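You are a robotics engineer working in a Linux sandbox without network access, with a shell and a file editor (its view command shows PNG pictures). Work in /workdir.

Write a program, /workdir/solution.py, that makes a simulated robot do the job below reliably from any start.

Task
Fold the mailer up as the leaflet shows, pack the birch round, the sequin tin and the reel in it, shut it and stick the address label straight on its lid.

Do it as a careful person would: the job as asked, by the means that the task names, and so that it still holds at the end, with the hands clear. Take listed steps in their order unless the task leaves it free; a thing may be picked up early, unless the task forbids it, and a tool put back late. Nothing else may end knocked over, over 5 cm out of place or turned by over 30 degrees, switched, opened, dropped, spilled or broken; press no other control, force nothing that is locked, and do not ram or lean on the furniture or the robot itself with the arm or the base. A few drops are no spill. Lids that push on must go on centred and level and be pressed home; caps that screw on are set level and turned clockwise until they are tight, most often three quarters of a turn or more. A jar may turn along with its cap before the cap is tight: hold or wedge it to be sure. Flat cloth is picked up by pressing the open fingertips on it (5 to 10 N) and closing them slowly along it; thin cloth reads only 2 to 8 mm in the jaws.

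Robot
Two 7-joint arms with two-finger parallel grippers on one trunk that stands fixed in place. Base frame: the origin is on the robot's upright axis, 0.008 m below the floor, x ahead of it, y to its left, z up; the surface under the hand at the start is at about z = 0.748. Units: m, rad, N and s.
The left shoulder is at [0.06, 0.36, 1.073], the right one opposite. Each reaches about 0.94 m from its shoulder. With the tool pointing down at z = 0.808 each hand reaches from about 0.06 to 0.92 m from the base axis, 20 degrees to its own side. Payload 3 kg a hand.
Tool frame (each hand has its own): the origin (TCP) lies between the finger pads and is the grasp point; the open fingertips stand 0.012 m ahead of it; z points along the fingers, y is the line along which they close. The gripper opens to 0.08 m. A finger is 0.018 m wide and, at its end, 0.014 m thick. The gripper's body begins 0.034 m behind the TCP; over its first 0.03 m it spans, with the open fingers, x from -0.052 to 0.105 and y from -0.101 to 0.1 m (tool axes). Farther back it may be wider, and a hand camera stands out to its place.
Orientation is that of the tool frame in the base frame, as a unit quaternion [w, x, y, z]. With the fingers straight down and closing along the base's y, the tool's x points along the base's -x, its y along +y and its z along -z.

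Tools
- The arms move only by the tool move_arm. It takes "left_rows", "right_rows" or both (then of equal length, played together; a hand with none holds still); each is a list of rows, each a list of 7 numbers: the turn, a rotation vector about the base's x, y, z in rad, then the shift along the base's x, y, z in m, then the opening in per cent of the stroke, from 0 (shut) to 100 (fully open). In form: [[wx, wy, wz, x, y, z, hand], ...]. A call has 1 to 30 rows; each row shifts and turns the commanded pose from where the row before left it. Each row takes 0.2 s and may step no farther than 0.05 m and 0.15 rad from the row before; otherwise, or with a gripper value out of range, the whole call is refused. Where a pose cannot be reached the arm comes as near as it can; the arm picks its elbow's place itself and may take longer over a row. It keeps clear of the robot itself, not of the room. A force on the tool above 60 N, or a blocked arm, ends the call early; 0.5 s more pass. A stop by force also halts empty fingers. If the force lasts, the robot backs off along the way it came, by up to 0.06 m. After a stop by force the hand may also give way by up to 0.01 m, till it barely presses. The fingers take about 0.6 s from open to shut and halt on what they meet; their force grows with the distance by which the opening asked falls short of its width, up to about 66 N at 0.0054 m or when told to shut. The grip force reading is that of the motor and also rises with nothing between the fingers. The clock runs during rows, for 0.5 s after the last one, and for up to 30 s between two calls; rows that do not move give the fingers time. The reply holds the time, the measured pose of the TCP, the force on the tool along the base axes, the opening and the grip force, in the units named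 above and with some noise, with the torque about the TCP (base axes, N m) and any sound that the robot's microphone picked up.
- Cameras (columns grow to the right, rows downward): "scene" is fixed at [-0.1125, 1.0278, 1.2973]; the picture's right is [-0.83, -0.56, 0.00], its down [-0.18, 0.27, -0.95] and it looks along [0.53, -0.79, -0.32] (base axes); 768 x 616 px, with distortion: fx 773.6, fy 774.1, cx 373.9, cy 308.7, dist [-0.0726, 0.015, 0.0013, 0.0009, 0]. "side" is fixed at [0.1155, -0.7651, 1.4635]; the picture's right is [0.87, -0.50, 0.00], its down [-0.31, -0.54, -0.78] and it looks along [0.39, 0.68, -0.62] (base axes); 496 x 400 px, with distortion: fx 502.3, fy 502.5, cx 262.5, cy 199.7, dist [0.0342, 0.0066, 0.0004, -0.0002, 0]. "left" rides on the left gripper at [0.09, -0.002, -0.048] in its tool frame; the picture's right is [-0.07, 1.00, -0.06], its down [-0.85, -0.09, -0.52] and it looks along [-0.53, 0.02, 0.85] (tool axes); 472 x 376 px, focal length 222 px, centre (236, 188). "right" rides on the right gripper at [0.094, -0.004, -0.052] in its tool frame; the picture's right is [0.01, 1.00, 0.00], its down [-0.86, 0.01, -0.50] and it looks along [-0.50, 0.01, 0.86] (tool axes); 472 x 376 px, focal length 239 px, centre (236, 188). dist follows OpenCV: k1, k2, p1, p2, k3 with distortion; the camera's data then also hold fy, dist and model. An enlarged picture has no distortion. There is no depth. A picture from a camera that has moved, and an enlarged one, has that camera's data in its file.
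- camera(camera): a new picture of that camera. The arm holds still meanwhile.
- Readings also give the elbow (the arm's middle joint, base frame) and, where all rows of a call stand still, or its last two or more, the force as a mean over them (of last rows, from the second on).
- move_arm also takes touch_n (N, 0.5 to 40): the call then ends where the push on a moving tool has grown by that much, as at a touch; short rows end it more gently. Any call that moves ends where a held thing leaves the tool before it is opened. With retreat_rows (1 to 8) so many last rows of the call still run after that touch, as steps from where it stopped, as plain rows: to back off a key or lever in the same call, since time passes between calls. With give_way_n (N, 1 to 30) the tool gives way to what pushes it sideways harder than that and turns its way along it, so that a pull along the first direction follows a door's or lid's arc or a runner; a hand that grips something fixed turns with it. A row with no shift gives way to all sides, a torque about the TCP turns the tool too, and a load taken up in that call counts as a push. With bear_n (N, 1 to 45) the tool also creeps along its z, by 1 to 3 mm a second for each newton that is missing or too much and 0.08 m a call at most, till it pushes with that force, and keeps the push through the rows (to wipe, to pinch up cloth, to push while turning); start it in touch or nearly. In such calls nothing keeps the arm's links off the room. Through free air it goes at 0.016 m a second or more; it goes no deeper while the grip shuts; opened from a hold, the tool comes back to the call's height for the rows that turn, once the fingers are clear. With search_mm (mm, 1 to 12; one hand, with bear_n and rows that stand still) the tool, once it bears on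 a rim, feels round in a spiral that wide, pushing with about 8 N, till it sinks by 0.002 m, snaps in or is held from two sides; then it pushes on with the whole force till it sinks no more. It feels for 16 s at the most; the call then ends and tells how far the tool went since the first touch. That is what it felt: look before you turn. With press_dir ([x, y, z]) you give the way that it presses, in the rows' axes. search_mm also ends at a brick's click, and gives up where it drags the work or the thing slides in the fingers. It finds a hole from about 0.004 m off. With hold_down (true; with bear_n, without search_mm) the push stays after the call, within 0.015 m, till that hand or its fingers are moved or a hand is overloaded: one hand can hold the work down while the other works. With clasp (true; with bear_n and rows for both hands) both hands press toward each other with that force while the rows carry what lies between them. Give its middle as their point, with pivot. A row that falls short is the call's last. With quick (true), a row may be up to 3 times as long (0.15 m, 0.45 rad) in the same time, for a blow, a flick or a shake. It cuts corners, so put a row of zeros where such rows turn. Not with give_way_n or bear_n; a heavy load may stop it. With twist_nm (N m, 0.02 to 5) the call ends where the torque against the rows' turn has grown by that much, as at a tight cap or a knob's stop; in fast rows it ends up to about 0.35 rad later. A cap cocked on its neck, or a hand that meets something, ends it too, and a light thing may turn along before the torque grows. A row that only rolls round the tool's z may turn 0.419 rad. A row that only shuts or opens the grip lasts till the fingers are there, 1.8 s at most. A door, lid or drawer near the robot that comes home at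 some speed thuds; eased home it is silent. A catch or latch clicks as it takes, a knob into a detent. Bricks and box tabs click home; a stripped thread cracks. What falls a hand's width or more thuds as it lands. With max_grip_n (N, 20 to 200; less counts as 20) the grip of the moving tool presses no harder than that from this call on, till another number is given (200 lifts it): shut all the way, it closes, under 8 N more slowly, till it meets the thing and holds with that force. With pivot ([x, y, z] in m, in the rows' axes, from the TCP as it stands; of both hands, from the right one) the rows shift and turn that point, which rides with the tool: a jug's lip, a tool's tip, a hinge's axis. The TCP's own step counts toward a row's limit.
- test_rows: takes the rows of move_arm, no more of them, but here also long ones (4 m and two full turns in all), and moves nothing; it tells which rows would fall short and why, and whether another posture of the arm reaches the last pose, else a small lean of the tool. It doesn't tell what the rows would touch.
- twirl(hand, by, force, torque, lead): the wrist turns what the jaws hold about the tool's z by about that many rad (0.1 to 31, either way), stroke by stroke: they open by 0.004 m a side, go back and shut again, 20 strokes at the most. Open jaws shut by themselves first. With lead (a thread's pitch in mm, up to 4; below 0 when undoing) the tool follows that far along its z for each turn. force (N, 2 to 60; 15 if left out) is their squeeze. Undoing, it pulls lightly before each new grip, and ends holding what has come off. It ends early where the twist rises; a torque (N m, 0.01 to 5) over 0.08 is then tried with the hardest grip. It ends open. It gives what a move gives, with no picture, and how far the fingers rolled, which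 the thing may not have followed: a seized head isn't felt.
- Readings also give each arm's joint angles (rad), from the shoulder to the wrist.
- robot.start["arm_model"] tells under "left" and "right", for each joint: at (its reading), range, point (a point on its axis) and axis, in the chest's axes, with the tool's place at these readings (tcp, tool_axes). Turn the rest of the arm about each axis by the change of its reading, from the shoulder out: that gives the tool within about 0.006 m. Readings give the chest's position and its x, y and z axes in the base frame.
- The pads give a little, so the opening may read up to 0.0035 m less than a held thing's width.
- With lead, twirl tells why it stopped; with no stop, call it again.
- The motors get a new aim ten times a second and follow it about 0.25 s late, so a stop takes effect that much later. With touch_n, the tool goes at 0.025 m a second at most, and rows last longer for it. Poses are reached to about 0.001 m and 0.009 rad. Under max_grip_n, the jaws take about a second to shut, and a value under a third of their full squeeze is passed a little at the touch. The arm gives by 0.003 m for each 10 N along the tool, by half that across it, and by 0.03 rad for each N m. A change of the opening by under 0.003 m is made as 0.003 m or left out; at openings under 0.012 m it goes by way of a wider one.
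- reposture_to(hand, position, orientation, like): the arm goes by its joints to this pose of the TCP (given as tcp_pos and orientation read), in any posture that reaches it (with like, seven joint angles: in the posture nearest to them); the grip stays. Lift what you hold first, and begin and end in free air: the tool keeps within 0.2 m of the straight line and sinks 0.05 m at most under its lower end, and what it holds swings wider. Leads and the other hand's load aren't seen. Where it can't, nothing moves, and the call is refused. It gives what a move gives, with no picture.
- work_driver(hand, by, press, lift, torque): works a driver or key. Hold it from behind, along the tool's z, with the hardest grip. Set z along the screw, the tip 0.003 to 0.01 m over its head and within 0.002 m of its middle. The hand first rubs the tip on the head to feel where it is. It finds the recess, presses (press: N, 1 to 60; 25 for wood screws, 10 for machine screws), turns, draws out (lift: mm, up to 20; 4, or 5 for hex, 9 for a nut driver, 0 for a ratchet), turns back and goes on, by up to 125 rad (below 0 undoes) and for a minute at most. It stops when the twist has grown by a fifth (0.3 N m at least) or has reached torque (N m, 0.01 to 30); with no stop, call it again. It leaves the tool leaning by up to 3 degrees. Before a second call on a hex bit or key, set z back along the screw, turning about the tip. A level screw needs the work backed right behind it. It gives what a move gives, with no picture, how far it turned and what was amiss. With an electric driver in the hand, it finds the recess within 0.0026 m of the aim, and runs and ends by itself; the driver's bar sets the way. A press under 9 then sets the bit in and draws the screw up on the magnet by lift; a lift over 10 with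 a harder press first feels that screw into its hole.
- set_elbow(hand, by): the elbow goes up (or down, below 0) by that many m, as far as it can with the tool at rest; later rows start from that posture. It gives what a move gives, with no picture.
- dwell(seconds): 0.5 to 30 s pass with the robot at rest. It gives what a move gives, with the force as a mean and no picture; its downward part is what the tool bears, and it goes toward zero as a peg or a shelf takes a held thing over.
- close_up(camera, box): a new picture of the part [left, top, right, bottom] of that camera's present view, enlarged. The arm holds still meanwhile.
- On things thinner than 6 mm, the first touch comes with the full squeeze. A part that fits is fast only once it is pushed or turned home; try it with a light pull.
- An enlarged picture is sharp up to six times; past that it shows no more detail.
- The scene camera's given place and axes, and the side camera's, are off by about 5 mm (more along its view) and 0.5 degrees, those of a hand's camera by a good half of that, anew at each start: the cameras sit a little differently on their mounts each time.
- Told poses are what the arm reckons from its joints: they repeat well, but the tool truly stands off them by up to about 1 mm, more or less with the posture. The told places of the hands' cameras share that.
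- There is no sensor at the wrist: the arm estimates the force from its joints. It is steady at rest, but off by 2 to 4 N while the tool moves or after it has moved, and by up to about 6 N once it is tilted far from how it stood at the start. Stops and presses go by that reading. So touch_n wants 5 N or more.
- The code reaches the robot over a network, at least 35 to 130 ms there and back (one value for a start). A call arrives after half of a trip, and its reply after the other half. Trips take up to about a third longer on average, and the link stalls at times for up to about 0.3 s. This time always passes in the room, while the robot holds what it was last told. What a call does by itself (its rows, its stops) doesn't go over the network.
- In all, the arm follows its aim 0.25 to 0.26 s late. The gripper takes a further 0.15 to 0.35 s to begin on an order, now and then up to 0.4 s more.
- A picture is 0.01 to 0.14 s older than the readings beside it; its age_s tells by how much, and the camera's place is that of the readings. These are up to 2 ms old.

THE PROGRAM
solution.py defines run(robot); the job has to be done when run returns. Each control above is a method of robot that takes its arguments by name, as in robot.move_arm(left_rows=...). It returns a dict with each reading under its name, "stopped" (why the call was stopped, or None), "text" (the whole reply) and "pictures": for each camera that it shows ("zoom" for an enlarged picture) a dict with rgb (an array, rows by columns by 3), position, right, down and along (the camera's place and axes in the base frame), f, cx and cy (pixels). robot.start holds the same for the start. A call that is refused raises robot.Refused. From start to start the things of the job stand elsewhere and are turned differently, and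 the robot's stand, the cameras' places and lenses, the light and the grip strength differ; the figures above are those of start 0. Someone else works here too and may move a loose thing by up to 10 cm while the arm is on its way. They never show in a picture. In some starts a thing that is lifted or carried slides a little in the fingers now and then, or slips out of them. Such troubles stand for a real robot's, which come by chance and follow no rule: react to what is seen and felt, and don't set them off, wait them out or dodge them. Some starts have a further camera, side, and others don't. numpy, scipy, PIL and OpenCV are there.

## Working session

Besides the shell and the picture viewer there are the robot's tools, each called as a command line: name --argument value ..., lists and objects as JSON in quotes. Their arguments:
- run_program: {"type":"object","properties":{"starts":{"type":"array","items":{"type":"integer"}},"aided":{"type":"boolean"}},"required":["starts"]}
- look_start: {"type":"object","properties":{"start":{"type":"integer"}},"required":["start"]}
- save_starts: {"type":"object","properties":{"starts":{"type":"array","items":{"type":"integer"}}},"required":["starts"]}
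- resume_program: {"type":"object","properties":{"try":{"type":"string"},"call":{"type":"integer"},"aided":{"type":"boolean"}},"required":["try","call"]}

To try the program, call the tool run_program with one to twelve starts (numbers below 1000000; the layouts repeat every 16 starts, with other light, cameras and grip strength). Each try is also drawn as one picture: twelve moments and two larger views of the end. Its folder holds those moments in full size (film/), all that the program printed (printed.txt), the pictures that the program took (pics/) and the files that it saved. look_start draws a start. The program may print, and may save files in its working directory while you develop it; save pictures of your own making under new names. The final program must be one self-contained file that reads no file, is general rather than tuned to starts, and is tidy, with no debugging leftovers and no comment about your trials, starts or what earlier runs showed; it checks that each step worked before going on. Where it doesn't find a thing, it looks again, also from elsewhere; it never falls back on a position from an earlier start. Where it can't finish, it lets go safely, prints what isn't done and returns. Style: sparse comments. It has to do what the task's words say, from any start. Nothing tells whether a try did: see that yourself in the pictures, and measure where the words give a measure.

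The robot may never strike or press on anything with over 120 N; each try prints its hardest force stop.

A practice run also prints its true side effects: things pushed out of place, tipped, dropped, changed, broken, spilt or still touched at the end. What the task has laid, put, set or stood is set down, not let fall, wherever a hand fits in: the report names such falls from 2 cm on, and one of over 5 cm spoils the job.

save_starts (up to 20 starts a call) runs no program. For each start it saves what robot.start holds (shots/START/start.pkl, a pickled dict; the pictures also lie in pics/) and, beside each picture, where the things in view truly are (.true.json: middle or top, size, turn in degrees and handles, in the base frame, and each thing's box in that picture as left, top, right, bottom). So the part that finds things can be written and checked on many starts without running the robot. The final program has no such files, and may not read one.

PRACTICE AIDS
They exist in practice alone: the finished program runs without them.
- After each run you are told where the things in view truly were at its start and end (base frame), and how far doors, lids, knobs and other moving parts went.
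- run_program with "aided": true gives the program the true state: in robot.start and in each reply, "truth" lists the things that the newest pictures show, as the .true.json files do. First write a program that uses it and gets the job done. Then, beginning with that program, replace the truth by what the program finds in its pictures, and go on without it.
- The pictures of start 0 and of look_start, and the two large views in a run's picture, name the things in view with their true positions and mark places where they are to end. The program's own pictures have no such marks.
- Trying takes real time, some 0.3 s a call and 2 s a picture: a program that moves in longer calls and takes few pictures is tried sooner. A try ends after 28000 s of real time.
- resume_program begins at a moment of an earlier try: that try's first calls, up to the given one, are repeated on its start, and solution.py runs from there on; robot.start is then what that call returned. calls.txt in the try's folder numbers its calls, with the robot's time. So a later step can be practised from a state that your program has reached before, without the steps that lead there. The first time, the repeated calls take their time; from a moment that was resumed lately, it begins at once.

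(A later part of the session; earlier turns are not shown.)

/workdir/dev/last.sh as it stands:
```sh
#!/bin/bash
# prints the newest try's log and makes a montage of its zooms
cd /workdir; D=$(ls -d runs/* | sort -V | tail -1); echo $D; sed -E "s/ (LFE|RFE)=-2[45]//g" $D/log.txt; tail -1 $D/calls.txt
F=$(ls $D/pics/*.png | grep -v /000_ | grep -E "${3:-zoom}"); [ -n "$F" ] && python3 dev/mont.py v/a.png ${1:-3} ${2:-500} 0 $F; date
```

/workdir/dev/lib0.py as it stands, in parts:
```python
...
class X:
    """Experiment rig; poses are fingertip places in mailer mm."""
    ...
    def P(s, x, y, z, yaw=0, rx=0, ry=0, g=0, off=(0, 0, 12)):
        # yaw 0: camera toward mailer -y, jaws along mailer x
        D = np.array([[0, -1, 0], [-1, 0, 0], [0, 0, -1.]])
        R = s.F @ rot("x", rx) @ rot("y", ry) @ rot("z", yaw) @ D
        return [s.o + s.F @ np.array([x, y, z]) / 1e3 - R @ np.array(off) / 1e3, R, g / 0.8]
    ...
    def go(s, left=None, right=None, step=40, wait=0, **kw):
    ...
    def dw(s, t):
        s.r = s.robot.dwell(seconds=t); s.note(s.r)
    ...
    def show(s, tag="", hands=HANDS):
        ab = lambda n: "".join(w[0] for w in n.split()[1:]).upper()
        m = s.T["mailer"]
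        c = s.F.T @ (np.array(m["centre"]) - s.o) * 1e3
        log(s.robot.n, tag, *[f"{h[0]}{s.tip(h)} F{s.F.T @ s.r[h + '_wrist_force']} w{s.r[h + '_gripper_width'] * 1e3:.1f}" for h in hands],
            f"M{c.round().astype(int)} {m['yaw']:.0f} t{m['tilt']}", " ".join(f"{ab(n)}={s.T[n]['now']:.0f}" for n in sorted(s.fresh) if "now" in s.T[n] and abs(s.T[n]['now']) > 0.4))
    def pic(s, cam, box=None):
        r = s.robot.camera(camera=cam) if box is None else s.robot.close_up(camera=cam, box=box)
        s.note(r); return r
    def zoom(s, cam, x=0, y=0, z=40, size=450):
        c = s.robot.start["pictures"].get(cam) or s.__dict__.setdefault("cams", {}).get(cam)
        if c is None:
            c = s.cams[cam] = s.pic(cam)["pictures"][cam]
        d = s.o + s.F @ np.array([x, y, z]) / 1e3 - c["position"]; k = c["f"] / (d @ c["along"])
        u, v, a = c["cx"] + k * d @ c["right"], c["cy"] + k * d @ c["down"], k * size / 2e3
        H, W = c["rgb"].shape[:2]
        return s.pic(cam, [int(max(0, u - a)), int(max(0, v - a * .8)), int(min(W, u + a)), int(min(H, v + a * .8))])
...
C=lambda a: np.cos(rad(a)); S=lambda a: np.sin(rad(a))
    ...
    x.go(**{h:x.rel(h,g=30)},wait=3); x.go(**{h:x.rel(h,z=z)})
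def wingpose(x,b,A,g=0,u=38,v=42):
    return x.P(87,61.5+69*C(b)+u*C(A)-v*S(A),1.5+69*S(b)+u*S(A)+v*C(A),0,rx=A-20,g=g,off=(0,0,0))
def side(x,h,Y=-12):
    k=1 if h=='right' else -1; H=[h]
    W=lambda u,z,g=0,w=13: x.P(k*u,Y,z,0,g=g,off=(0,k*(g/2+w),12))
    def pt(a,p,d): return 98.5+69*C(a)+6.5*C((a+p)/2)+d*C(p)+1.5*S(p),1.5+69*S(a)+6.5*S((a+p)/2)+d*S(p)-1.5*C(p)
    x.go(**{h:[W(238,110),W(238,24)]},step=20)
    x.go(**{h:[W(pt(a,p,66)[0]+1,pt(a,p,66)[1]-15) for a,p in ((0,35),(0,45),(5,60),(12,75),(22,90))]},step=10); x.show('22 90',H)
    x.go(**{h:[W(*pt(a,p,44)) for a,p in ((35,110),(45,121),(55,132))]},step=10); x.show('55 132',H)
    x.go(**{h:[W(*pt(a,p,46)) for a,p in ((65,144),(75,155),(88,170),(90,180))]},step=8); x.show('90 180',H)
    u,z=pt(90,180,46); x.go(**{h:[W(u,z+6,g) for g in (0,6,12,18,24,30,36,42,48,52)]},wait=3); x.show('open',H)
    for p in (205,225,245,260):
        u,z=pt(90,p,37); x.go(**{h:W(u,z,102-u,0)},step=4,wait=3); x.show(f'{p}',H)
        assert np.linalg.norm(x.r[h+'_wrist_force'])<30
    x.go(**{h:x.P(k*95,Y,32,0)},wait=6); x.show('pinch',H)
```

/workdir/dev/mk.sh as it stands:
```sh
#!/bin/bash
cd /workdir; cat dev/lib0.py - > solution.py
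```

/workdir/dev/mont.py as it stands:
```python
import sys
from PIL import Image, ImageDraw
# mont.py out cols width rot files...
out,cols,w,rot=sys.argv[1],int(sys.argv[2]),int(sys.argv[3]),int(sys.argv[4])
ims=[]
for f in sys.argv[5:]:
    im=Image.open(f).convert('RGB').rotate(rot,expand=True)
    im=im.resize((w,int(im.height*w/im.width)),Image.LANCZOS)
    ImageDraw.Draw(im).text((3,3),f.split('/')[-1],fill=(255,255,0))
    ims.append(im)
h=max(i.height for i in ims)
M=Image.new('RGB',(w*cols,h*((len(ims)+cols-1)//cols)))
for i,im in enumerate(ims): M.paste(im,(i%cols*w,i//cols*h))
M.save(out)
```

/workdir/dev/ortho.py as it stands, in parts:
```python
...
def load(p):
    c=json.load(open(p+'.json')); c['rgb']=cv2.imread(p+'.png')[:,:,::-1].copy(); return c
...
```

```bash
cd /workdir && cat runs/037_start10/log.txt; ls runs/037_start10 runs/037_start10/pics; echo; cat runs/026*/log.txt | tail -20;  sed -n '/^def run/,$p' runs/026*/solution.py; cat dev/kin.py
```

```text
3 palm r[ 86.9 169.1  25. ] F[-1.2 -1.4  0.2] w12.8 M[0 0 1] -86 t0 FW=90 LFE=84 LIW=44 LOW=1 LWT=0 RBE=86 RLW=93 TF=84
4 wing r[ 86.9 169.2  25. ] F[-1.4 -1.2  0. ] w2.8 M[0 0 1] -86 t0 FW=90 LFE=84 LIW=44 LOW=1 LWT=0 RBE=86 RLW=90 TF=84
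5 (12, 15) r[ 86.7 161.3  49. ] F[ 0.4  2.4 -2.1] w2.8 M[0 0 4] -86 t3 BW=6 FW=92 LFE=84 LIW=44 LWT=0 L=6 RBE=86 RLW=90 TF=84
6 (32, 30) r[ 88.3 144.4  78. ] F[ 1.5  6.8 -2.3] w2.8 M[ 0 -2  5] -87 t3 BW=22 FW=92 LBE=86 LFE=84 LOW=0 LWT=0 L=2 RBE=86 RLW=89 TF=84
7 (60, 35) r[ 88.8 117.5 104. ] F[ 2.7 10.  -2.2] w2.8 M[ 1 -3  5] -87 t2 BW=51 FW=92 LBE=86 LFE=84 LOW=1 LWT=0 L=-21 RBE=86 RLW=89 TF=84
8 (80, 30) r[ 88.8  99.  110.8] F[ 1.3  7.5 -1.1] w2.8 M[ 1 -3  3] -87 t2 BW=72 FW=92 LBE=86 LFE=84 LOW=1 LWT=0 L=-46 RBE=86 RLW=90 TF=84
9 (91, 10) r[ 87.6  97.2 101.9] F[ 2.7  6.  -1. ] w2.8 M[ 0 -3  3] -87 t1 BW=85 FW=92 LBE=86 LFE=84 LWT=0 L=-79 RBE=86 RLW=90 TF=84
11 (91, 28) r[ 87.3  85.2 110.4] F[ 0.8  2.9 -0.5] w2.8 M[ 0 -2  2] -86 t1 BW=87 FW=92 LBE=86 LFE=84 LWT=0 L=-63 RBE=86 RLW=89 TF=84
12 pressed r[ 87.5  83.4 108.2] F[ 3.4  3.  15. ] w2.8 M[ 0 -2  1] -86 t0 BW=90 FW=91 LBE=86 LFE=84 LWT=0 L=-65 RBE=86 RLW=90 TF=84
15 free r[ 87.3  83.4 108.1] F[ 3.1  2.8 15.3] w2.8 M[ 0 -2  1] -86 t0 BW=90 LIW=44 LWT=0 L=-66 RBE=86 RFE=86 RLW=90 TF=84
19 22 90 l[-182.5  -12.2   84.5] F[-1.1 -0.8  1.4] w0.0 M[ 0 -1  1] -86 t0 BW=90 LBE=86 LFE=84 LIW=68 LOW=17 LWT=7 L=-66 RBE=86 RLW=90 TF=84
20 55 132 l[-122.8  -12.1   98.6] F[-0.6 -1.2  1.9] w0.0 M[ 0 -2  1] -86 t0 LBE=86 LFE=85 LIW=82 LLW=93 LOW=43 LWT=10 L=-66 RBE=86 RLW=90 TF=84
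21 90 180 l[-61.3 -11.6  77. ] F[ 0.5 -1.6  3.8] w0.0 M[ 0 -2  1] -86 t0 BW=90 FW=88 LBE=89 LFE=88 LIW=93 LOW=77 LWT=10 L=-66 RBE=86 RLW=90
22 open l[-87.3 -11.7  83.1] F[-0.1  0.5  2.2] w51.6 M[ 0 -2  1] -86 t0 LBE=88 LFE=88 LIW=93 LLW=93 LOW=71 LWT=9 L=-66 RBE=86 RLW=90 TF=84
23 205 l[-83.  -11.9  71.5] F[-10.5  -6.8  34.4] w44.0 M[ 0 -2  1] -86 t0 FW=88 LBE=88 LFE=94 LIW=105 LOW=69 LWT=11 L=-66 RBE=86 RLW=90 TF=84
runs/037_start10:
calls.txt
film
film.png
log.txt
pics
printed.txt
solution.py

runs/037_start10/pics:
165_scene.json
165_scene.png
166_zoom.json
166_zoom.png

12 off l[-176.3  -19.   100.4] F[ 3.2 -0.8  1.7] w0.0 M[0 0 1] -87 t0 BW=76 FW=90 LBE=66 LFE=81 LIW=1 LWT=1 RFE=-24
14 off l[-176.3  -19.   100.4] F[ 3.2 -0.8  1.7] w0.0 r[ 69.5 -61.4  31.1] F[ 0.7 -1.4 -0.2] w2.8 M[0 0 1] -87 t0 BW=76 FW=90 LBE=66 LFE=81 LIW=1 LWT=1 RFE=-24
16 rolled l[-274.6   -0.7   51.2] F[ 2.3 -0.1  0.4] w0.0 M[ 4  1 31] -86 t13 BW=76 FW=92 LIW=1 LWT=1 RBE=-18 RFE=-26 RIW=2 ROW=9 RWT=2
17 under l[-229.7    0.7   52.8] F[-5.4  0.1  2.7] w0.0 M[ 5  2 30] -87 t13 BW=76 FW=92 LIW=1 LOW=1 LWT=1 RBE=-18 RFE=-28 RIW=2 ROW=9 RWT=2
18 unroll l[-216.    -0.7   51.8] F[-1.1  0.2  1.6] w0.0 M[2 0 2] -87 t0 BW=78 FW=90 LBE=66 LFE=82 LIW=11 LOW=22 LWT=12 RFE=-25 ROW=1 RWT=1
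19 45 67 l[-183.6   -1.6   92.3] F[ 1.   0.  -1.2] w0.0 M[1 1 2] -87 t0 BW=72 FW=88 LBE=70 LFE=84 LIW=9 LOW=44 LWT=12 RFE=-25 ROW=1 RWT=1
20 70 112 l[-120.6   -1.3  113.6] F[ 0.7 -1.2  1.5] w0.0 M[1 1 2] -87 t1 FW=90 LBE=85 LFE=89 LIW=6 LLW=58 LOW=80 LWT=9 RFE=-25 ROW=1 RWT=1
21 88 148 l[-101.4   -0.1   99.8] F[ 0.1 -0.   4.4] w56.4 M[1 1 2] -87 t1 FW=90 LBE=94 LFE=90 LIW=22 LLW=58 LOW=90 LWT=32 RFE=-25 ROW=1 RWT=1
22 90 180 l[-90.8  -0.6  78.3] F[-1.2 -0.8  3.7] w56.4 M[1 1 2] -87 t1 BW=68 FW=90 LBE=96 LFE=90 LIW=51 LOW=90 LWT=39 RFE=-25 ROW=1 RWT=1
23 205 l[-82.7   0.2  65. ] F[ 0.2 -0.7  5.9] w39.2 M[1 1 2] -87 t0 BW=69 FW=90 LBE=94 LFE=90 LIW=86 LOW=90 LWT=26 RFE=-25 ROW=1 RWT=1
24 225 l[-82.4   0.1  60.1] F[ 1.4 -3.2 16.5] w34.4 M[1 1 2] -87 t0 BW=69 FW=89 LBE=90 LFE=90 LIW=99 LOW=90 LWT=22 RFE=-25 ROW=1 RWT=1
25 245 l[-84.1   0.5  59.7] F[ 4.8 -7.3 33.6] w31.2 M[1 1 2] -87 t0 BW=69 FW=89 LBE=89 LFE=90 LIW=108 LOW=90 LWT=16 RFE=-25 ROW=1 RWT=1
   SHORT left 0.022103966442309348 0.035187170570543165 [0.958, 0.443, -0.239, 2.253, 0.274, 0.438, 0.543]
26 260 l[-84.5   1.   59.2] F[12.8 -7.  38. ] w29.6 M[0 1 2] -87 t0 BW=69 FW=89 LBE=89 LFE=90 LIW=110 LOW=90 LWT=15 RFE=-25 ROW=1 RWT=1
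   STOP stopped in row 2 (left hand): the force on the tool passed its limit at 72 N (the readings are from after the stop); the commanded pose is now the mea
27 pinch l[-83.8   1.6  59.9] F[ 1.6 -0.9  5.3] w39.6 M[1 2 2] -87 t0 BW=69 FW=89 LBE=89 LFE=90 LIW=101 LOW=89 LWT=19 RFE=-25 ROW=1 RWT=1
   SHORT left 0.02435094719556796 0.03989140920214454 [0.944, 0.445, -0.229, 2.253, 0.274, 0.429, 0.539]
   SHORT left 0.026061845116430993 0.04949559303849301 [1.011, 0.34, -0.323, 2.274, 0.147, 0.588, 0.641]
29 off l[-106.3   -1.7   96.3] F[ 0.5 -1.4  0.8] w30.0 M[0 1 2] -87 t0 FW=89 LBE=79 LFE=88 LIW=71 LLW=57 LOW=64 LWT=22 RFE=-25 RWT=1
30 off l[-106.3   -1.7   96.3] F[ 0.5 -1.4  0.8] w30.0 r[ 68.4 -60.2  31.9] F[-2.2 -0.6 -0.9] w2.8 M[0 1 2] -87 t0 FW=89 LBE=79 LFE=88 LIW=71 LLW=57 LOW=64 LWT=22 RFE=-25 RWT=1
def run(robot):
    x=X(robot); P=x.P; R=['right']; L=['left']; x.cmd['right'][2]=0
    x.go(left=[P(-190,40,200,-179,ry=-10),P(-200,40,200,-90,ry=-15),P(-200,40,200,0,ry=-25),P(-200,20,170,90,ry=-45)],step=25); x.show('s'); 
    ears(x,'left')
    x.zoom('side',0,60,80,500); x.show('off')
    side(x,'left')
    x.zoom('side',0,60,80,400); x.show('off')
import pickle,numpy as np
from scipy.spatial.transform import Rotation as Rot
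_d=pickle.load(open('/workdir/shots/0/start.pkl','rb')); AM=_d['arm_model']; CH=np.array([0,0,1.073])
def rot(axis, deg): return Rot.from_rotvec(np.radians(deg) * np.eye(3)["xyz".index(axis)]).as_matrix()
def rv(a,t):
    K=np.array([[0,-a[2],a[1]],[a[2],0,-a[0]],[-a[1],a[0],0]]); return np.eye(3)+np.sin(t)*K+(1-np.cos(t))*K@K
def fk(h,q):
    m=AM[h]; R=np.eye(3); t=np.zeros(3); A=[];Pn=[]
    for a,p,q0,qi in zip(m['axis'],m['point'],m['at'],q):
        a=np.array(a)/np.linalg.norm(a);p=np.array(p); A.append(R@a);Pn.append(R@p+t)
        r=rv(a,qi-q0); t=t+R@(p-r@p); R=R@r
    p=R@m['tcp']+t; A=np.array(A)
    J=np.vstack([np.cross(A,p-np.array(Pn)).T,A.T])
    return p+CH,R@np.array(m['tool_axes']).T,J,np.array(Pn)+CH
def ik(h,p,R,q,it=60):
    lo,hi=np.array(AM[h]['range']).T; q=np.array(q,float)
    for i in range(it):
        a,B,J,_=fk(h,q); e=np.r_[p-a,0.2*Rot.from_matrix(R@B.T).as_rotvec()]; J=J*np.r_[1,1,1,.2,.2,.2][:,None]
        if np.linalg.norm(e)<2e-4: break
        free=np.ones(7)
        for k in range(3):
            Jf=J*free; d=Jf.T@np.linalg.solve(Jf@Jf.T+1e-4*np.eye(6),e)
            bad=((q+d<lo)|(q+d>hi))&(free>0)
            if not bad.any(): break
            free[bad]=0
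        q=np.clip(q+d*min(1,0.2/(np.abs(d).max()+1e-9)),lo,hi)
    return q,np.linalg.norm(e)
D0=np.array([[0,-1,0],[-1,0,0],[0,0,-1.]])
def pose(M,x,y,z,yaw=0,rx=0,ry=0):
    F=rot('z',M[2]); R=F@rot('x',rx)@rot('y',ry)@rot('z',yaw)@D0
    return np.array([M[0],M[1],.742])+F@np.array([x,y,z])/1e3-R[:,2]*.012,R
def best(h,p,R,n=14):
    lo,hi=np.array(AM[h]['range']).T; out=[]; rng=np.random.default_rng(0)
    for i in range(n):
        q0=np.array([0,.4,0,2.1,0,.9,-.8])+rng.uniform(-1,1,7)*[.6,.2,.6,.3,2,.5,2.6]
        q,e=ik(h,p,R,q0)
        if e>1e-3: continue
        W=np.array([.3,1,1,.5,.3,.3,.3]); ref=np.array([0,.3,0,1.9,0,1.2,-.8])
        for k in range(25):
            J=fk(h,q)[2]; nv=np.linalg.svd(J)[2][-1]
            g=W*(q-ref)+20*(np.maximum(0,q-hi+.35)-np.maximum(0,lo+.35-q))
            q2,e2=ik(h,p,R,np.clip(q-nv*np.clip(.15*(g@nv),-.15,.15),lo,hi),8)
            if e2>1e-3: break
            q=q2
        out.append((float(W@(q-ref)**2+20*np.sum(np.maximum(0,.35-np.minimum(q-lo,hi-q))**2)),q))
    out.sort(key=lambda a:a[0]); return out
```

View /workdir/start0/pics/000_scene.png

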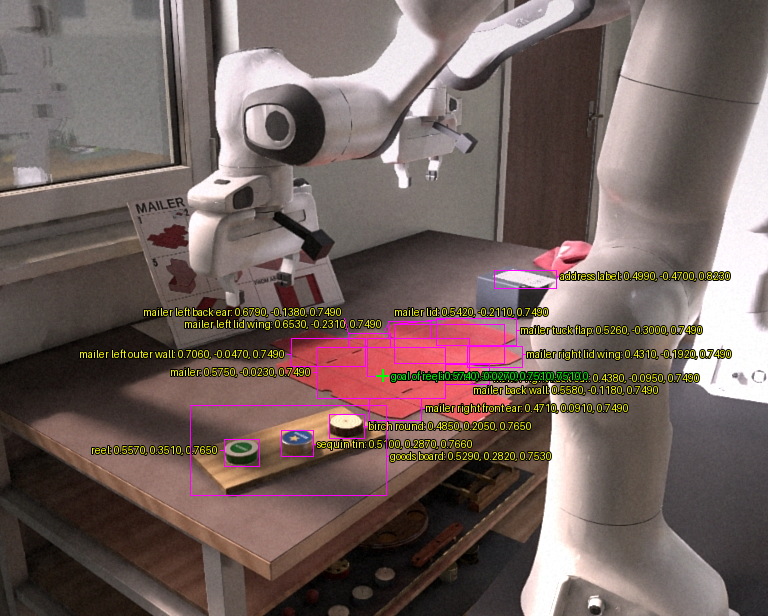

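View /workdir/v/a.png

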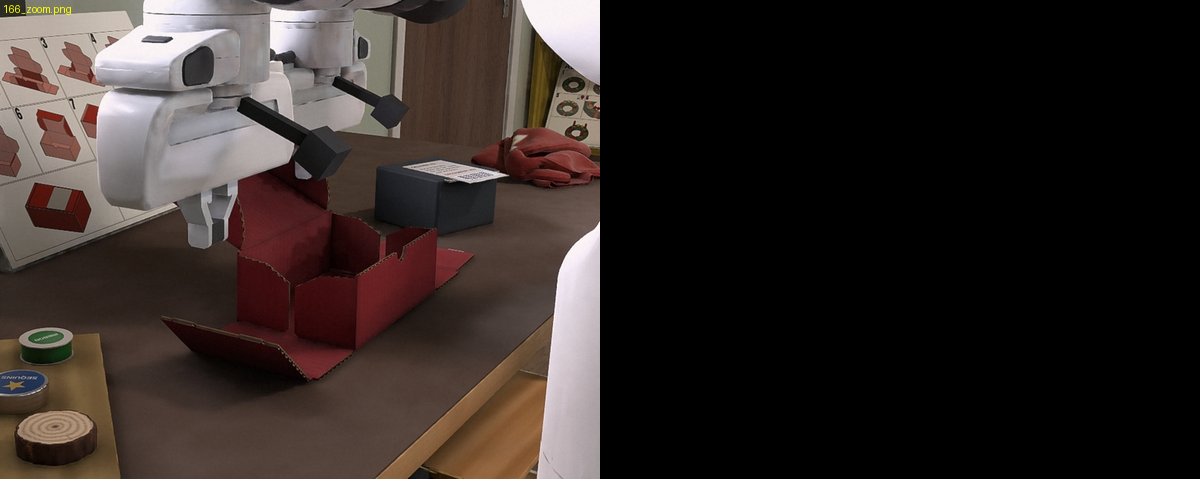

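```bash
cd /workdir && python3 - <<'E'
import json,glob
seen={}
for f in glob.glob('shots/*/pics/*.true.json'):
    d=json.load(open(f))
    L=d if isinstance(d,list) else d.get('things',d)
    for t in L:
        if t['name'] not in seen: seen[t['name']]=t
for k,v in sorted(seen.items()):
    if 'mailer' in k and 'right' not in k: print({a:b for a,b in v.items() if a not in('box',)})
E
cat runs/037_start10/printed.txt | head; tail -5 runs/037_start10/calls.txt
```

```text
{'name': 'mailer', 'centre': [0.418, 0.022, 0.743], 'size': [0.196, 0.123, 0.003], 'yaw': -72.0, 'tilt': 0, 'foot_top_z': [0.742, 0.745]}
{'name': 'mailer back wall', 'centre': [0.509, 0.052, 0.743], 'moves': 'turns', 'axis': [0.31, -0.95, 0.0], 'pivot': [0.476, 0.042, 0.743], 'now': -0.0, 'shut_open': [90.0, 0.0]}
{'name': 'mailer front wall', 'centre': [0.491, 0.303, 0.751], 'moves': 'turns', 'axis': [0.95, 0.32, 0.0], 'pivot': [0.502, 0.271, 0.751], 'now': 0.0, 'shut_open': [90.0, 0.0]}
{'name': 'mailer inside', 'top': [0.422, 0.024, 0.745], 'size': [0.152, 0.096], 'yaw': -72.0}
{'name': 'mailer left back ear', 'centre': [0.47, 0.168, 0.743], 'handles': [[0.459, 0.188, 0.743]], 'moves': 'turns', 'axis': [0.95, 0.31, 0.0], 'pivot': [0.48, 0.143, 0.743], 'now': 0.0, 'shut_open': [90.0, 0.0]}
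{'name': 'mailer left front ear', 'centre': [0.607, 0.342, 0.751], 'handles': [[0.629, 0.345, 0.751]], 'moves': 'turns', 'axis': [0.32, -0.95, 0.0], 'pivot': [0.581, 0.335, 0.751], 'now': -0.0, 'shut_open': [90.0, 0.0]}
{'name': 'mailer left inner wall', 'centre': [0.64, 0.16, 0.745], 'handles': [[0.65, 0.185, 0.745]], 'moves': 'turns', 'axis': [0.93, -0.38, 0.0], 'pivot': [0.627, 0.129, 0.745], 'now': 0.0, 'shut_open': [90.0, 0.0]}
{'name': 'mailer left lid wing', 'centre': [0.564, 0.189, 0.743], 'handles': [[0.568, 0.218, 0.743]], 'moves': 'turns', 'axis': [0.95, 0.31, 0.0], 'pivot': [0.57, 0.164, 0.743], 'now': 0.0, 'shut_open': [90.0, 0.0]}
{'name': 'mailer left outer wall', 'centre': [0.64, 0.092, 0.746], 'moves': 'turns', 'axis': [0.83, -0.55, 0.0], 'pivot': [0.62, 0.064, 0.746], 'now': 0.0, 'shut_open': [90.0, 0.0]}
{'name': 'mailer left wall top', 'centre': [0.637, 0.045, 0.747], 'moves': 'turns', 'axis': [0.97, -0.25, 0.0], 'pivot': [0.636, 0.041, 0.747], 'now': 0.0, 'shut_open': [90.0, 0.0]}
{'name': 'mailer lid', 'centre': [0.616, -0.21, 0.75], 'moves': 'turns', 'axis': [-0.72, -0.7, 0.0], 'pivot': [0.574, -0.168, 0.75], 'now': 0.0, 'shut_open': [90.0, 0.0]}
{'name': 'mailer tuck flap', 'centre': [0.679, -0.275, 0.75], 'handles': [[0.695, -0.292, 0.75]], 'moves': 'turns', 'axis': [-0.72, -0.7, 0.0], 'pivot': [0.657, -0.253, 0.75], 'now': -0.0, 'shut_open': [90.0, 0.0]}
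Traceback (most recent call last):
  File "solution.py", line 172, in run
    side(x,'left')
    ~~~~^^^^^^^^^^
  File "solution.py", line 157, in side
    assert np.linalg.norm(x.r[h+'_wrist_force'])<30
128 422.4 s move_arm
129 424.4 s move_arm
130 427.2 s move_arm
131 430.4 s move_arm
132 432.9 s move_arm
```

```bash
cd /workdir && python3 - <<'E'
s=open('dev/lib0.py').read()
s=s[:s.index('def wingpose')]
s+='''def side(x,h,Y=-12,G=28):
    k=1 if h=='right' else -1; H=[h]
    W=lambda u,z,g=G,w=13: x.P(k*u,Y,z,0,g=g,off=(0,k*(g/2+w),12))
    def pt(a,p,d): return np.array([98.5+69*C(a)+6.5*C(a+10)+d*C(p)+1.5*S(p),1.5+69*S(a)+6.5*S(a+10)+d*S(p)-1.5*C(p)])
    def at(a,p): return W(*(pt(a,p,69)+[10.6,-39.6] if p<105 else pt(a,p,28)))
    x.go(**{h:[W(245,110),W(245,10)]},step=20)
    x.go(**{h:[at(*w) for w in ((0,44),(3,55),(8,65),(15,78),(22,90),(38,105))]},step=10); x.show('38 105',H)
    x.go(**{h:[at(*w) for w in ((47,113),(55,120),(65,130),(75,140),(83,148),(91,155))]},step=10); x.show('91 155',H)
    for u,z in ((81,83),(78,76),(76,70),(75,63),(74,55),(74,45),(74,36)):
        x.go(**{h:W(u,z,G,0)},step=4,wait=2); x.show(f'{u} {z}',H)
        assert np.linalg.norm(x.r[h+'_wrist_force'])<30
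    x.go(**{h:[W(102-g,35,g,0) for g in (25,21,17,13)]},wait=3); x.show('close',H)
    x.go(**{h:x.P(k*95,Y,35,0)},wait=6); x.show('pinch',H)
'''
open('dev/lib0.py','w').write(s)
E
dev/mk.sh <<'E'
def run(robot):
    x=X(robot); P=x.P; R=['right']; L=['left']; x.cmd['right'][2]=0
    try: side(x,'left')
    finally: x.zoom('side',-40,0,60,350); x.show('end')
E
```

```text
(no output)
```

resume_program --try "037_start10" --call 124 --aided true

```text
start 10: the program crashed; ended at 432 s after 9 calls; force stops 0; side effects: post box right dust is still touched; post box left roll is still touched; post box left inner is still touched; picture: runs/038_start10/film.png
truly, at the start (base frame, m): mailer middle [0.479, -0.068, 0.743], turned -87.0 degrees; birch round middle [0.449, 0.339, 0.758], turned 166.0 degrees; mailer inside top [0.483, -0.068, 0.745], turned -87.0 degrees; sequin tin middle [0.525, 0.308, 0.758], turned 34.0 degrees; reel middle [0.572, 0.235, 0.759], turned 80.0 degrees; address label middle [0.481, -0.391, 0.817], turned -106.0 degrees; mailer right outer wall middle [0.486, -0.201, 0.743], turned to 0.0 degrees (shut 90.0, open 0.0); mailer right wall top middle [0.489, -0.238, 0.743], turned to 0.0 degrees (shut 90.0, open 0.0); mailer right inner wall middle [0.491, -0.276, 0.743], turned to 0.0 degrees (shut 90.0, open 0.0); mailer right back ear middle [0.58, -0.185, 0.743], turned to 0.0 degrees (shut 90.0, open 0.0); label feeder middle [0.506, -0.399, 0.779], turned -106.0 degrees; mailer right front ear middle [0.391, -0.196, 0.743], turned to -0.0 degrees (shut 90.0, open 0.0); mailer back wall middle [0.575, -0.062, 0.743], turned to -0.0 degrees (shut 90.0, open 0.0); mailer right lid wing middle [0.676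, -0.169, 0.743], turned to 0.0 degrees (shut 90.0, open 0.0); goods board middle [0.512, 0.303, 0.746], turned -132.0 degrees; mailer front wall middle [0.383, -0.073, 0.743], turned to 0.0 degrees (shut 90.0, open 0.0)
truly, at the end (base frame, m): mailer middle [0.443, -0.038, 0.743], turned -86.0 degrees; birch round middle [0.449, 0.339, 0.758], turned 166.0 degrees; mailer inside top [0.447, -0.038, 0.745], turned -86.0 degrees; sequin tin middle [0.525, 0.308, 0.758], turned 34.0 degrees; reel middle [0.572, 0.235, 0.759], turned 80.0 degrees; address label middle [0.481, -0.391, 0.817], turned -106.0 degrees; mailer right lid wing middle [0.554, -0.118, 0.861], turned to 89.7 degrees (shut 90.0, open 0.0); mailer left inner wall middle [0.437, 0.044, 0.809], turned to 103.9 degrees (shut 90.0, open 0.0); mailer left wall top middle [0.435, 0.077, 0.814], turned to 14.3 degrees (shut 90.0, open 0.0); mailer left outer wall middle [0.435, 0.068, 0.777], turned to 75.6 degrees (shut 90.0, open 0.0); mailer left front ear middle [0.401, 0.055, 0.777], turned to 88.1 degrees (shut 90.0, open 0.0); mailer left back ear middle [0.47, 0.059, 0.776], turned to 88.7 degrees (shut 90.0, open 0.0); mailer lid middle [0.558, -0.03, 0.837], turned to -65.9 degrees (shut 90.0, open 0.0); mailer right back ear middle [0.483, -0.132, 0.776], turned to 86.1 degrees (shut 90.0, open 0.0); mailer front wall middle [0.38, -0.043, 0.777], turned to 88.0 degrees (shut 90.0, open 0.0); mailer tuck flap middle [0.603, -0.027, 0.891], turned to 84.2 degrees (shut 90.0, open 0.0)
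truly, parts that move: mailer right outer wall turns from 90 (shut) to 0 (open) degrees: 0 at the start, 0 to 0.4 on the way, 0.2 at the end; mailer right wall top turns from 90 (shut) to 0 (open) degrees: 0 at the start, 0 to 0.1 on the way, 0.1 at the end; mailer right inner wall turns from 90 (shut) to 0 (open) degrees: 0 at the start, 0 to 0 on the way, -0 at the end; mailer right back ear turns from 90 (shut) to 0 (open) degrees: 0 at the start, 0 to 86.1 on the way, 86.1 at the end; mailer right front ear turns from 90 (shut) to 0 (open) degrees: -0 at the start, -0 to 85.6 on the way, 85.6 at the end; mailer back wall turns from 90 (shut) to 0 (open) degrees: -0 at the start, -0 to 90.3 on the way, 90.2 at the end; mailer right lid wing turns from 90 (shut) to 0 (open) degrees: 0 at the start, 0 to 92.7 on the way, 89.7 at the end; mailer front wall turns from 90 (shut) to 0 (open) degrees: 0 at the start, 0 to 92.2 on the way, 88 at the end
Traceback (most recent call last):
  File "solution.py", line 159, in run
    try: side(x,'left')
         ~~~~^^^^^^^^^^
  File "solution.py", line 154, in side
    assert np.linalg.norm(x.r[h+'_wrist_force'])<30
           ^^^^^^^^^^^^^^^^^^^^^^^^^^^^^^^^^^^^^^^^
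AssertionError
```

```bash
cd /workdir && dev/last.sh 2 600
```

```text
runs/038_start10
2 38 105 l[-179.4  -12.1   77.1] F[-0.8 -3.1  1.8] w28.0 M[ 0 -1  1] -86 t0 BW=90 LBE=86 LFE=84 LIW=81 LLW=93 LOW=21 L=-66 RBE=86 RFE=86 RLW=90 TF=84
3 91 155 l[-98.7 -12.6  90.6] F[-0.7  0.2  1.7] w28.0 M[ 0 -1  1] -86 t0 BW=90 FW=88 LBE=88 LFE=88 LIW=82 LLW=93 LOW=72 L=-66 RBE=86 RLW=90 TF=84
4 81 83 l[-95.9 -12.7  84.2] F[-0.1 -0.6  3. ] w28.0 M[ 0 -1  1] -86 t0 BW=90 FW=88 LBE=88 LFE=88 LIW=88 LLW=93 LOW=72 L=-66 RBE=86 RLW=90 TF=84
5 78 76 l[-92.  -12.7  76.9] F[ 0.3 -0.3  3.1] w28.0 M[ 0 -1  1] -86 t0 BW=90 FW=88 LBE=89 LFE=88 LIW=95 LLW=93 LOW=74 L=-66 RBE=86 RLW=90 TF=84
6 76 70 l[-90.1 -12.7  75.4] F[-3.7 -3.9 16.1] w28.4 M[ 0 -1  1] -86 t0 BW=90 FW=88 LBE=89 LFE=88 LIW=98 LLW=93 LOW=76 L=-66 RBE=86 RLW=90 TF=84
7 75 63 l[-89.6 -12.7  74.1] F[-6.2 -4.9 30.7] w28.8 M[ 0 -1  1] -86 t0 BW=90 FW=88 LBE=89 LFE=88 LIW=104 LLW=93 LOW=76 L=-66 RBE=86 RLW=90 TF=84
9 end l[-89.6 -12.7  74.1] F[-6.2 -4.9 30.7] w28.8 r[ 86.8  85.1 107.7] F[ 1.9  3.5 14.3] w2.8 M[ 0 -1  1] -86 t0 FW=88 LBE=89 LFE=88 LIW=104 LOW=76 LWT=14 L=-66 RBE=86 RLW=90 TF=84
133 431.8 s close_up
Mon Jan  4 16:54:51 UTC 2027
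```

View /workdir/v/a.png

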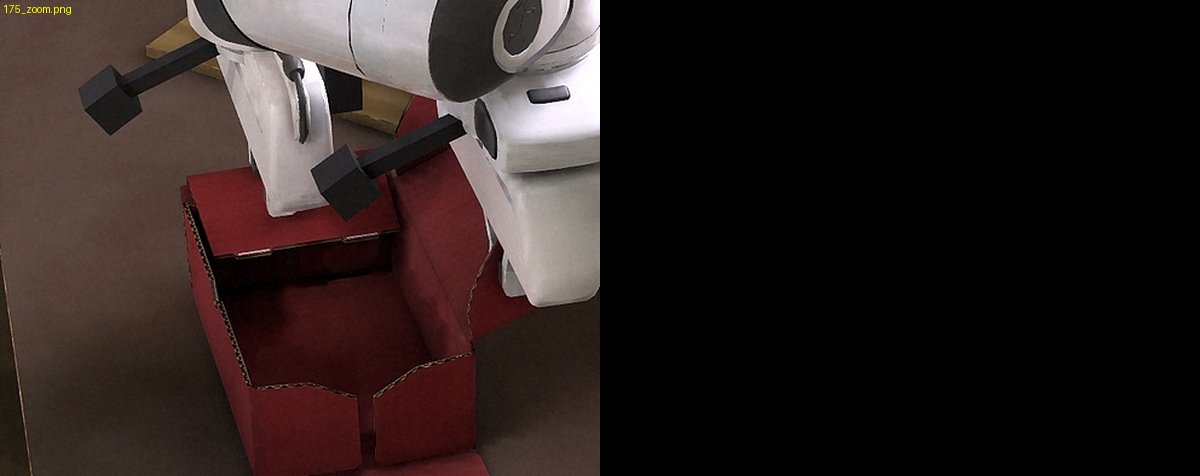

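```bash
cd /workdir && python3 - <<'E'
s=open('dev/lib0.py').read()
s=s[:s.index('def side')]
s+='''def side(x,h,Y=-12):
    k=1 if h=='right' else -1; H=[h]
    W=lambda u,z,g=0,w=13: x.P(k*u,Y,z,0,g=g,off=(0,k*(g/2+w),12))
    def pt(a,p,d): return np.array([98.5+69*C(a)+6.5*C(a+10)+d*C(p)+1.5*S(p),1.5+69*S(a)+6.5*S(a+10)+d*S(p)-1.5*C(p)])
    def at(a,p): return W(*(pt(a,p,66)+[1,-16] if p<92 else pt(a,p,50)))
    x.go(**{h:[W(238,110),W(238,24)]},step=20)
    x.go(**{h:[at(*w) for w in ((0,35),(0,45),(5,60),(12,75),(22,90),(35,110),(45,121),(55,132),(65,145),(75,160),(80,172))]},step=10); x.show('80 172',H)
    u,z=pt(80,172,50)
    x.go(**{h:[W(u,z,g) for g in range(0,61,6)]},wait=2); x.show('open',H)
    for u,z,g in ((69,72,60),(66,62,60),(63,57,50),(62,53,40),(66,45,36),(72,37,30),(79,33,23),(85,32,16)):
        x.go(**{h:W(u,z,g,0)},step=4,wait=2); x.show(f'{u} {z}',H)
        assert np.linalg.norm(x.r[h+'_wrist_force'])<35
    x.go(**{h:x.P(k*95,Y,32,0)},wait=6); x.show('pinch',H)
'''
open('dev/lib0.py','w').write(s)
E
dev/mk.sh <<'E'
def run(robot):
    x=X(robot); P=x.P; R=['right']; L=['left']; x.cmd['right'][2]=0
    try: side(x,'left')
    except AssertionError: pass
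    x.zoom('side',-40,0,60,350); x.show('end')
E
```

```text
(no output)
```

resume_program --try "037_start10" --call 124 --aided true

```text
start 10: the program ran to its end; ended at 435 s after 9 calls; force stops 0; side effects: post box right dust is still touched; post box left side is still touched; post box left roll is still touched; post box left inner is still touched; picture: runs/039_start10/film.png
truly, at the start (base frame, m): mailer middle [0.479, -0.068, 0.743], turned -87.0 degrees; birch round middle [0.449, 0.339, 0.758], turned 166.0 degrees; mailer inside top [0.483, -0.068, 0.745], turned -87.0 degrees; sequin tin middle [0.525, 0.308, 0.758], turned 34.0 degrees; reel middle [0.572, 0.235, 0.759], turned 80.0 degrees; address label middle [0.481, -0.391, 0.817], turned -106.0 degrees; mailer right outer wall middle [0.486, -0.201, 0.743], turned to 0.0 degrees (shut 90.0, open 0.0); mailer right wall top middle [0.489, -0.238, 0.743], turned to 0.0 degrees (shut 90.0, open 0.0); mailer right inner wall middle [0.491, -0.276, 0.743], turned to 0.0 degrees (shut 90.0, open 0.0); mailer right back ear middle [0.58, -0.185, 0.743], turned to 0.0 degrees (shut 90.0, open 0.0); label feeder middle [0.506, -0.399, 0.779], turned -106.0 degrees; mailer right front ear middle [0.391, -0.196, 0.743], turned to -0.0 degrees (shut 90.0, open 0.0); mailer back wall middle [0.575, -0.062, 0.743], turned to -0.0 degrees (shut 90.0, open 0.0); mailer right lid wing middle [0.676, -0.169, 0.743], turned to 0.0 degrees (shut 90.0, open 0.0); goods board middle [0.512, 0.303, 0.746], turned -132.0 degrees; mailer front wall middle [0.383, -0.073, 0.743], turned to 0.0 degrees (shut 90.0, open 0.0)
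truly, at the end (base frame, m): mailer middle [0.442, -0.038, 0.743], turned -86.0 degrees; birch round middle [0.449, 0.339, 0.758], turned 166.0 degrees; mailer inside top [0.446, -0.038, 0.745], turned -86.0 degrees; sequin tin middle [0.525, 0.308, 0.758], turned 34.0 degrees; reel middle [0.572, 0.235, 0.759], turned 80.0 degrees; address label middle [0.481, -0.391, 0.817], turned -106.0 degrees; mailer left inner wall middle [0.437, 0.038, 0.808], turned to 114.9 degrees (shut 90.0, open 0.0); mailer right lid wing middle [0.554, -0.117, 0.86], turned to 90.0 degrees (shut 90.0, open 0.0); mailer left wall top middle [0.434, 0.07, 0.815], turned to 1.6 degrees (shut 90.0, open 0.0); mailer left outer wall middle [0.435, 0.065, 0.778], turned to 81.4 degrees (shut 90.0, open 0.0); mailer left front ear middle [0.401, 0.041, 0.776], turned to 116.5 degrees (shut 90.0, open 0.0); mailer left back ear middle [0.469, 0.059, 0.776], turned to 89.1 degrees (shut 90.0, open 0.0); mailer lid middle [0.558, -0.03, 0.837], turned to -66.3 degrees (shut 90.0, open 0.0); mailer right back ear middle [0.483, -0.133, 0.776], turned to 86.1 degrees (shut 90.0, open 0.0); mailer front wall middle [0.382, -0.043, 0.777], turned to 91.7 degrees (shut 90.0, open 0.0); mailer tuck flap middle [0.602, -0.027, 0.891], turned to 84.2 degrees (shut 90.0, open 0.0)
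truly, parts that move: mailer right outer wall turns from 90 (shut) to 0 (open) degrees: 0 at the start, 0 to 0.2 on the way, 0.2 at the end; mailer right wall top turns from 90 (shut) to 0 (open) degrees: 0 at the start, 0 to 0.1 on the way, 0.1 at the end; mailer right inner wall turns from 90 (shut) to 0 (open) degrees: 0 at the start, 0 to 0 on the way, 0 at the end; mailer right back ear turns from 90 (shut) to 0 (open) degrees: 0 at the start, 0 to 86.1 on the way, 86.1 at the end; mailer right front ear turns from 90 (shut) to 0 (open) degrees: -0 at the start, -0 to 85.6 on the way, 85.6 at the end; mailer back wall turns from 90 (shut) to 0 (open) degrees: -0 at the start, -0 to 90.5 on the way, 90.5 at the end; mailer right lid wing turns from 90 (shut) to 0 (open) degrees: 0 at the start, 0 to 90 on the way, 90 at the end; mailer front wall turns from 90 (shut) to 0 (open) degrees: 0 at the start, 0 to 91.7 on the way, 91.7 at the end
```

```bash
cd /workdir && dev/last.sh 2 600
```

```text
runs/039_start10
2 80 172 l[-74.3 -11.9  84.6] F[-0.8  0.6  2.1] w0.0 M[ 0 -1  1] -86 t0 FW=88 LBE=88 LFE=88 LIW=90 LLW=93 LOW=72 L=-66 RBE=86 RLW=90 TF=84
3 open l[-104.6  -12.4   84.8] F[ 0.8 -2.4  2.9] w59.6 M[ 0 -2  1] -86 t0 BW=90 LBE=88 LFE=87 LIW=93 LLW=93 LOW=68 L=-66 RBE=86 RLW=90 TF=84
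4 69 72 l[-99.3 -11.9  72.7] F[-0.5  0.   2.8] w59.6 M[ 0 -2  1] -86 t0 FW=88 LBE=88 LFE=88 LIW=102 LLW=93 LOW=70 L=-66 RBE=86 RLW=90 TF=84
5 66 62 l[-95.5 -12.1  66.9] F[-3.3 -2.2 17.3] w59.6 M[ 0 -2  1] -86 t0 FW=88 LBE=92 LFE=91 LIW=107 LLW=93 LOW=70 L=-66 RBE=86 RLW=90 TF=84
6 63 57 l[-87.1 -11.8  62.6] F[-1.8 -1.8 16.5] w49.2 M[ 0 -2  1] -86 t0 BW=90 FW=92 LBE=89 LFE=117 LIW=109 LOW=80 L=-66 RBE=86 RLW=90 TF=84
7 62 53 l[-86.2 -11.   61.9] F[-19.7  -6.4  31.4] w46.8 M[ 0 -2  1] -86 t0 BW=90 FW=92 LBE=89 LFE=117 LIW=115 LOW=81 L=-66 RBE=86 RLW=90 TF=84
9 end l[-86.2 -11.   61.9] F[-19.7  -6.4  31.4] w46.8 r[ 86.8  84.8 107.7] F[ 1.9  2.9 14.2] w2.8 M[ 0 -2  1] -86 t0 FW=92 LBE=89 LFE=117 LIW=115 LOW=81 LWT=2 L=-66 RBE=86 RLW=90 TF=84
133 434.9 s close_up
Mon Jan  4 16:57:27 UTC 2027
```

```bash
cd /workdir && python3 - <<'E'
s=open('dev/lib0.py').read()
s=s[:s.index('def side')]
s+='''def side(x,h,Y=-12,LE=18):
    k=1 if h=='right' else -1; H=[h]
    W=lambda u,z,g=0,w=13,l=0: x.P(k*u,Y,z,0,ry=k*l,g=g,off=(0,k*(g/2+w),12))
    def pt(a,p,d): return np.array([98.5+69*C(a)+6.5*C(a+10)+d*C(p)+1.5*S(p),1.5+69*S(a)+6.5*S(a+10)+d*S(p)-1.5*C(p)])
    def at(a,p): return W(*(pt(a,p,66)+[1,-16] if p<92 else pt(a,p,50)))
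    path=((0,35),(0,45),(5,60),(12,75),(22,90),(35,110),(45,121),(55,132),(65,145),(75,160))
    x.go(**{h:[W(238,110),W(238,24)]},step=20)
    x.go(**{h:[at(*w) for w in path]},step=10); x.dw(3); x.show('75 160',H)
    x.go(**{h:[at(*w) for w in path[:4:-1]]+[W(190,95),W(190,72,l=LE)]},step=12); x.show('rel',H)
    x.go(**{h:[W(*pt(a,p,26),l=LE) for a,p in ((32,85),(42,100),(55,118))]},step=8); x.show('55',H)
    x.go(**{h:[W(*pt(a,p,26),l=LE) for a,p in ((68,133),(80,146),(91,158))]},step=8); x.show('91',H)
    u,z=pt(91,158,26)
    x.go(**{h:[W(u,z,g,l=LE) for g in range(0,37,6)]},wait=2); x.show('open',H)
    for u,z,g,l in ((81,76,34,LE),(78,71,26,LE),(75,63,28,12),(74,54,28,6),(74,45,28,0),(75,36,27,0),(80,33,22,0),(85,32,16,0)):
        x.go(**{h:W(u,z,g,0,l)},step=4,wait=2); x.pic('side',[200,150,300,250]) if z in (71,54,36) else 0; x.show(f'{u} {z}',H)
        assert np.linalg.norm(x.r[h+'_wrist_force'])<35
    x.go(**{h:x.P(k*95,Y,32,0)},wait=6); x.show('pinch',H)
'''
s=s.replace("x.pic('side',[200,150,300,250])","x.zoom('scene',k*95,0,50,260)")
open('dev/lib0.py','w').write(s)
E
dev/mk.sh <<'E'
def run(robot):
    x=X(robot); P=x.P; R=['right']; L=['left']; x.cmd['right'][2]=0
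    try: side(x,'left')
    except AssertionError: pass
    x.zoom('side',-40,0,60,350); x.show('end')
E
```

```text
(no output)
```

resume_program --try "037_start10" --call 124 --aided true

```text
start 10: the program ran to its end; ended at 454 s after 22 calls; force stops 0; side effects: post box right dust is still touched; post box left side is still touched; post box left inner is still touched; picture: runs/040_start10/film.png
truly, at the start (base frame, m): mailer middle [0.479, -0.068, 0.743], turned -87.0 degrees; birch round middle [0.449, 0.339, 0.758], turned 166.0 degrees; mailer inside top [0.483, -0.068, 0.745], turned -87.0 degrees; sequin tin middle [0.525, 0.308, 0.758], turned 34.0 degrees; reel middle [0.572, 0.235, 0.759], turned 80.0 degrees; address label middle [0.481, -0.391, 0.817], turned -106.0 degrees; mailer right outer wall middle [0.486, -0.201, 0.743], turned to 0.0 degrees (shut 90.0, open 0.0); mailer right wall top middle [0.489, -0.238, 0.743], turned to 0.0 degrees (shut 90.0, open 0.0); mailer right inner wall middle [0.491, -0.276, 0.743], turned to 0.0 degrees (shut 90.0, open 0.0); mailer right back ear middle [0.58, -0.185, 0.743], turned to 0.0 degrees (shut 90.0, open 0.0); label feeder middle [0.506, -0.399, 0.779], turned -106.0 degrees; mailer right front ear middle [0.391, -0.196, 0.743], turned to -0.0 degrees (shut 90.0, open 0.0); mailer back wall middle [0.575, -0.062, 0.743], turned to -0.0 degrees (shut 90.0, open 0.0); mailer right lid wing middle [0.676, -0.169, 0.743], turned to 0.0 degrees (shut 90.0, open 0.0); goods board middle [0.512, 0.303, 0.746], turned -132.0 degrees; mailer front wall middle [0.383, -0.073, 0.743], turned to 0.0 degrees (shut 90.0, open 0.0)
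truly, at the end (base frame, m): mailer middle [0.442, -0.038, 0.743], turned -86.0 degrees; birch round middle [0.449, 0.339, 0.758], turned 166.0 degrees; mailer inside top [0.446, -0.037, 0.745], turned -86.0 degrees; sequin tin middle [0.525, 0.308, 0.758], turned 34.0 degrees; reel middle [0.572, 0.235, 0.759], turned 80.0 degrees; address label middle [0.481, -0.391, 0.817], turned -106.0 degrees; mailer left inner wall middle [0.436, 0.054, 0.782], turned to 123.1 degrees (shut 90.0, open 0.0); mailer left outer wall middle [0.435, 0.06, 0.778], turned to 90.4 degrees (shut 90.0, open 0.0); mailer right lid wing middle [0.554, -0.117, 0.86], turned to 89.6 degrees (shut 90.0, open 0.0); mailer left front ear middle [0.4, 0.054, 0.778], turned to 90.0 degrees (shut 90.0, open 0.0); mailer left wall top middle [0.436, 0.057, 0.814], turned to 56.3 degrees (shut 90.0, open 0.0); mailer left back ear middle [0.469, 0.059, 0.776], turned to 90.0 degrees (shut 90.0, open 0.0); mailer lid middle [0.558, -0.03, 0.836], turned to -66.9 degrees (shut 90.0, open 0.0); mailer right back ear middle [0.483, -0.132, 0.776], turned to 86.1 degrees (shut 90.0, open 0.0); mailer front wall middle [0.379, -0.042, 0.777], turned to 87.0 degrees (shut 90.0, open 0.0); mailer tuck flap middle [0.603, -0.026, 0.89], turned to 84.2 degrees (shut 90.0, open 0.0)
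truly, parts that move: mailer right outer wall turns from 90 (shut) to 0 (open) degrees: 0 at the start, 0 to 0.2 on the way, 0.2 at the end; mailer right wall top turns from 90 (shut) to 0 (open) degrees: 0 at the start, 0 to 0.1 on the way, 0.1 at the end; mailer right inner wall turns from 90 (shut) to 0 (open) degrees: 0 at the start, 0 to 0 on the way, 0 at the end; mailer right back ear turns from 90 (shut) to 0 (open) degrees: 0 at the start, 0 to 86.1 on the way, 86.1 at the end; mailer right front ear turns from 90 (shut) to 0 (open) degrees: -0 at the start, -0 to 85.6 on the way, 85.6 at the end; mailer back wall turns from 90 (shut) to 0 (open) degrees: -0 at the start, -0 to 90.3 on the way, 90.3 at the end; mailer right lid wing turns from 90 (shut) to 0 (open) degrees: 0 at the start, 0 to 90 on the way, 89.6 at the end; mailer front wall turns from 90 (shut) to 0 (open) degrees: 0 at the start, 0 to 88 on the way, 87 at the end
```

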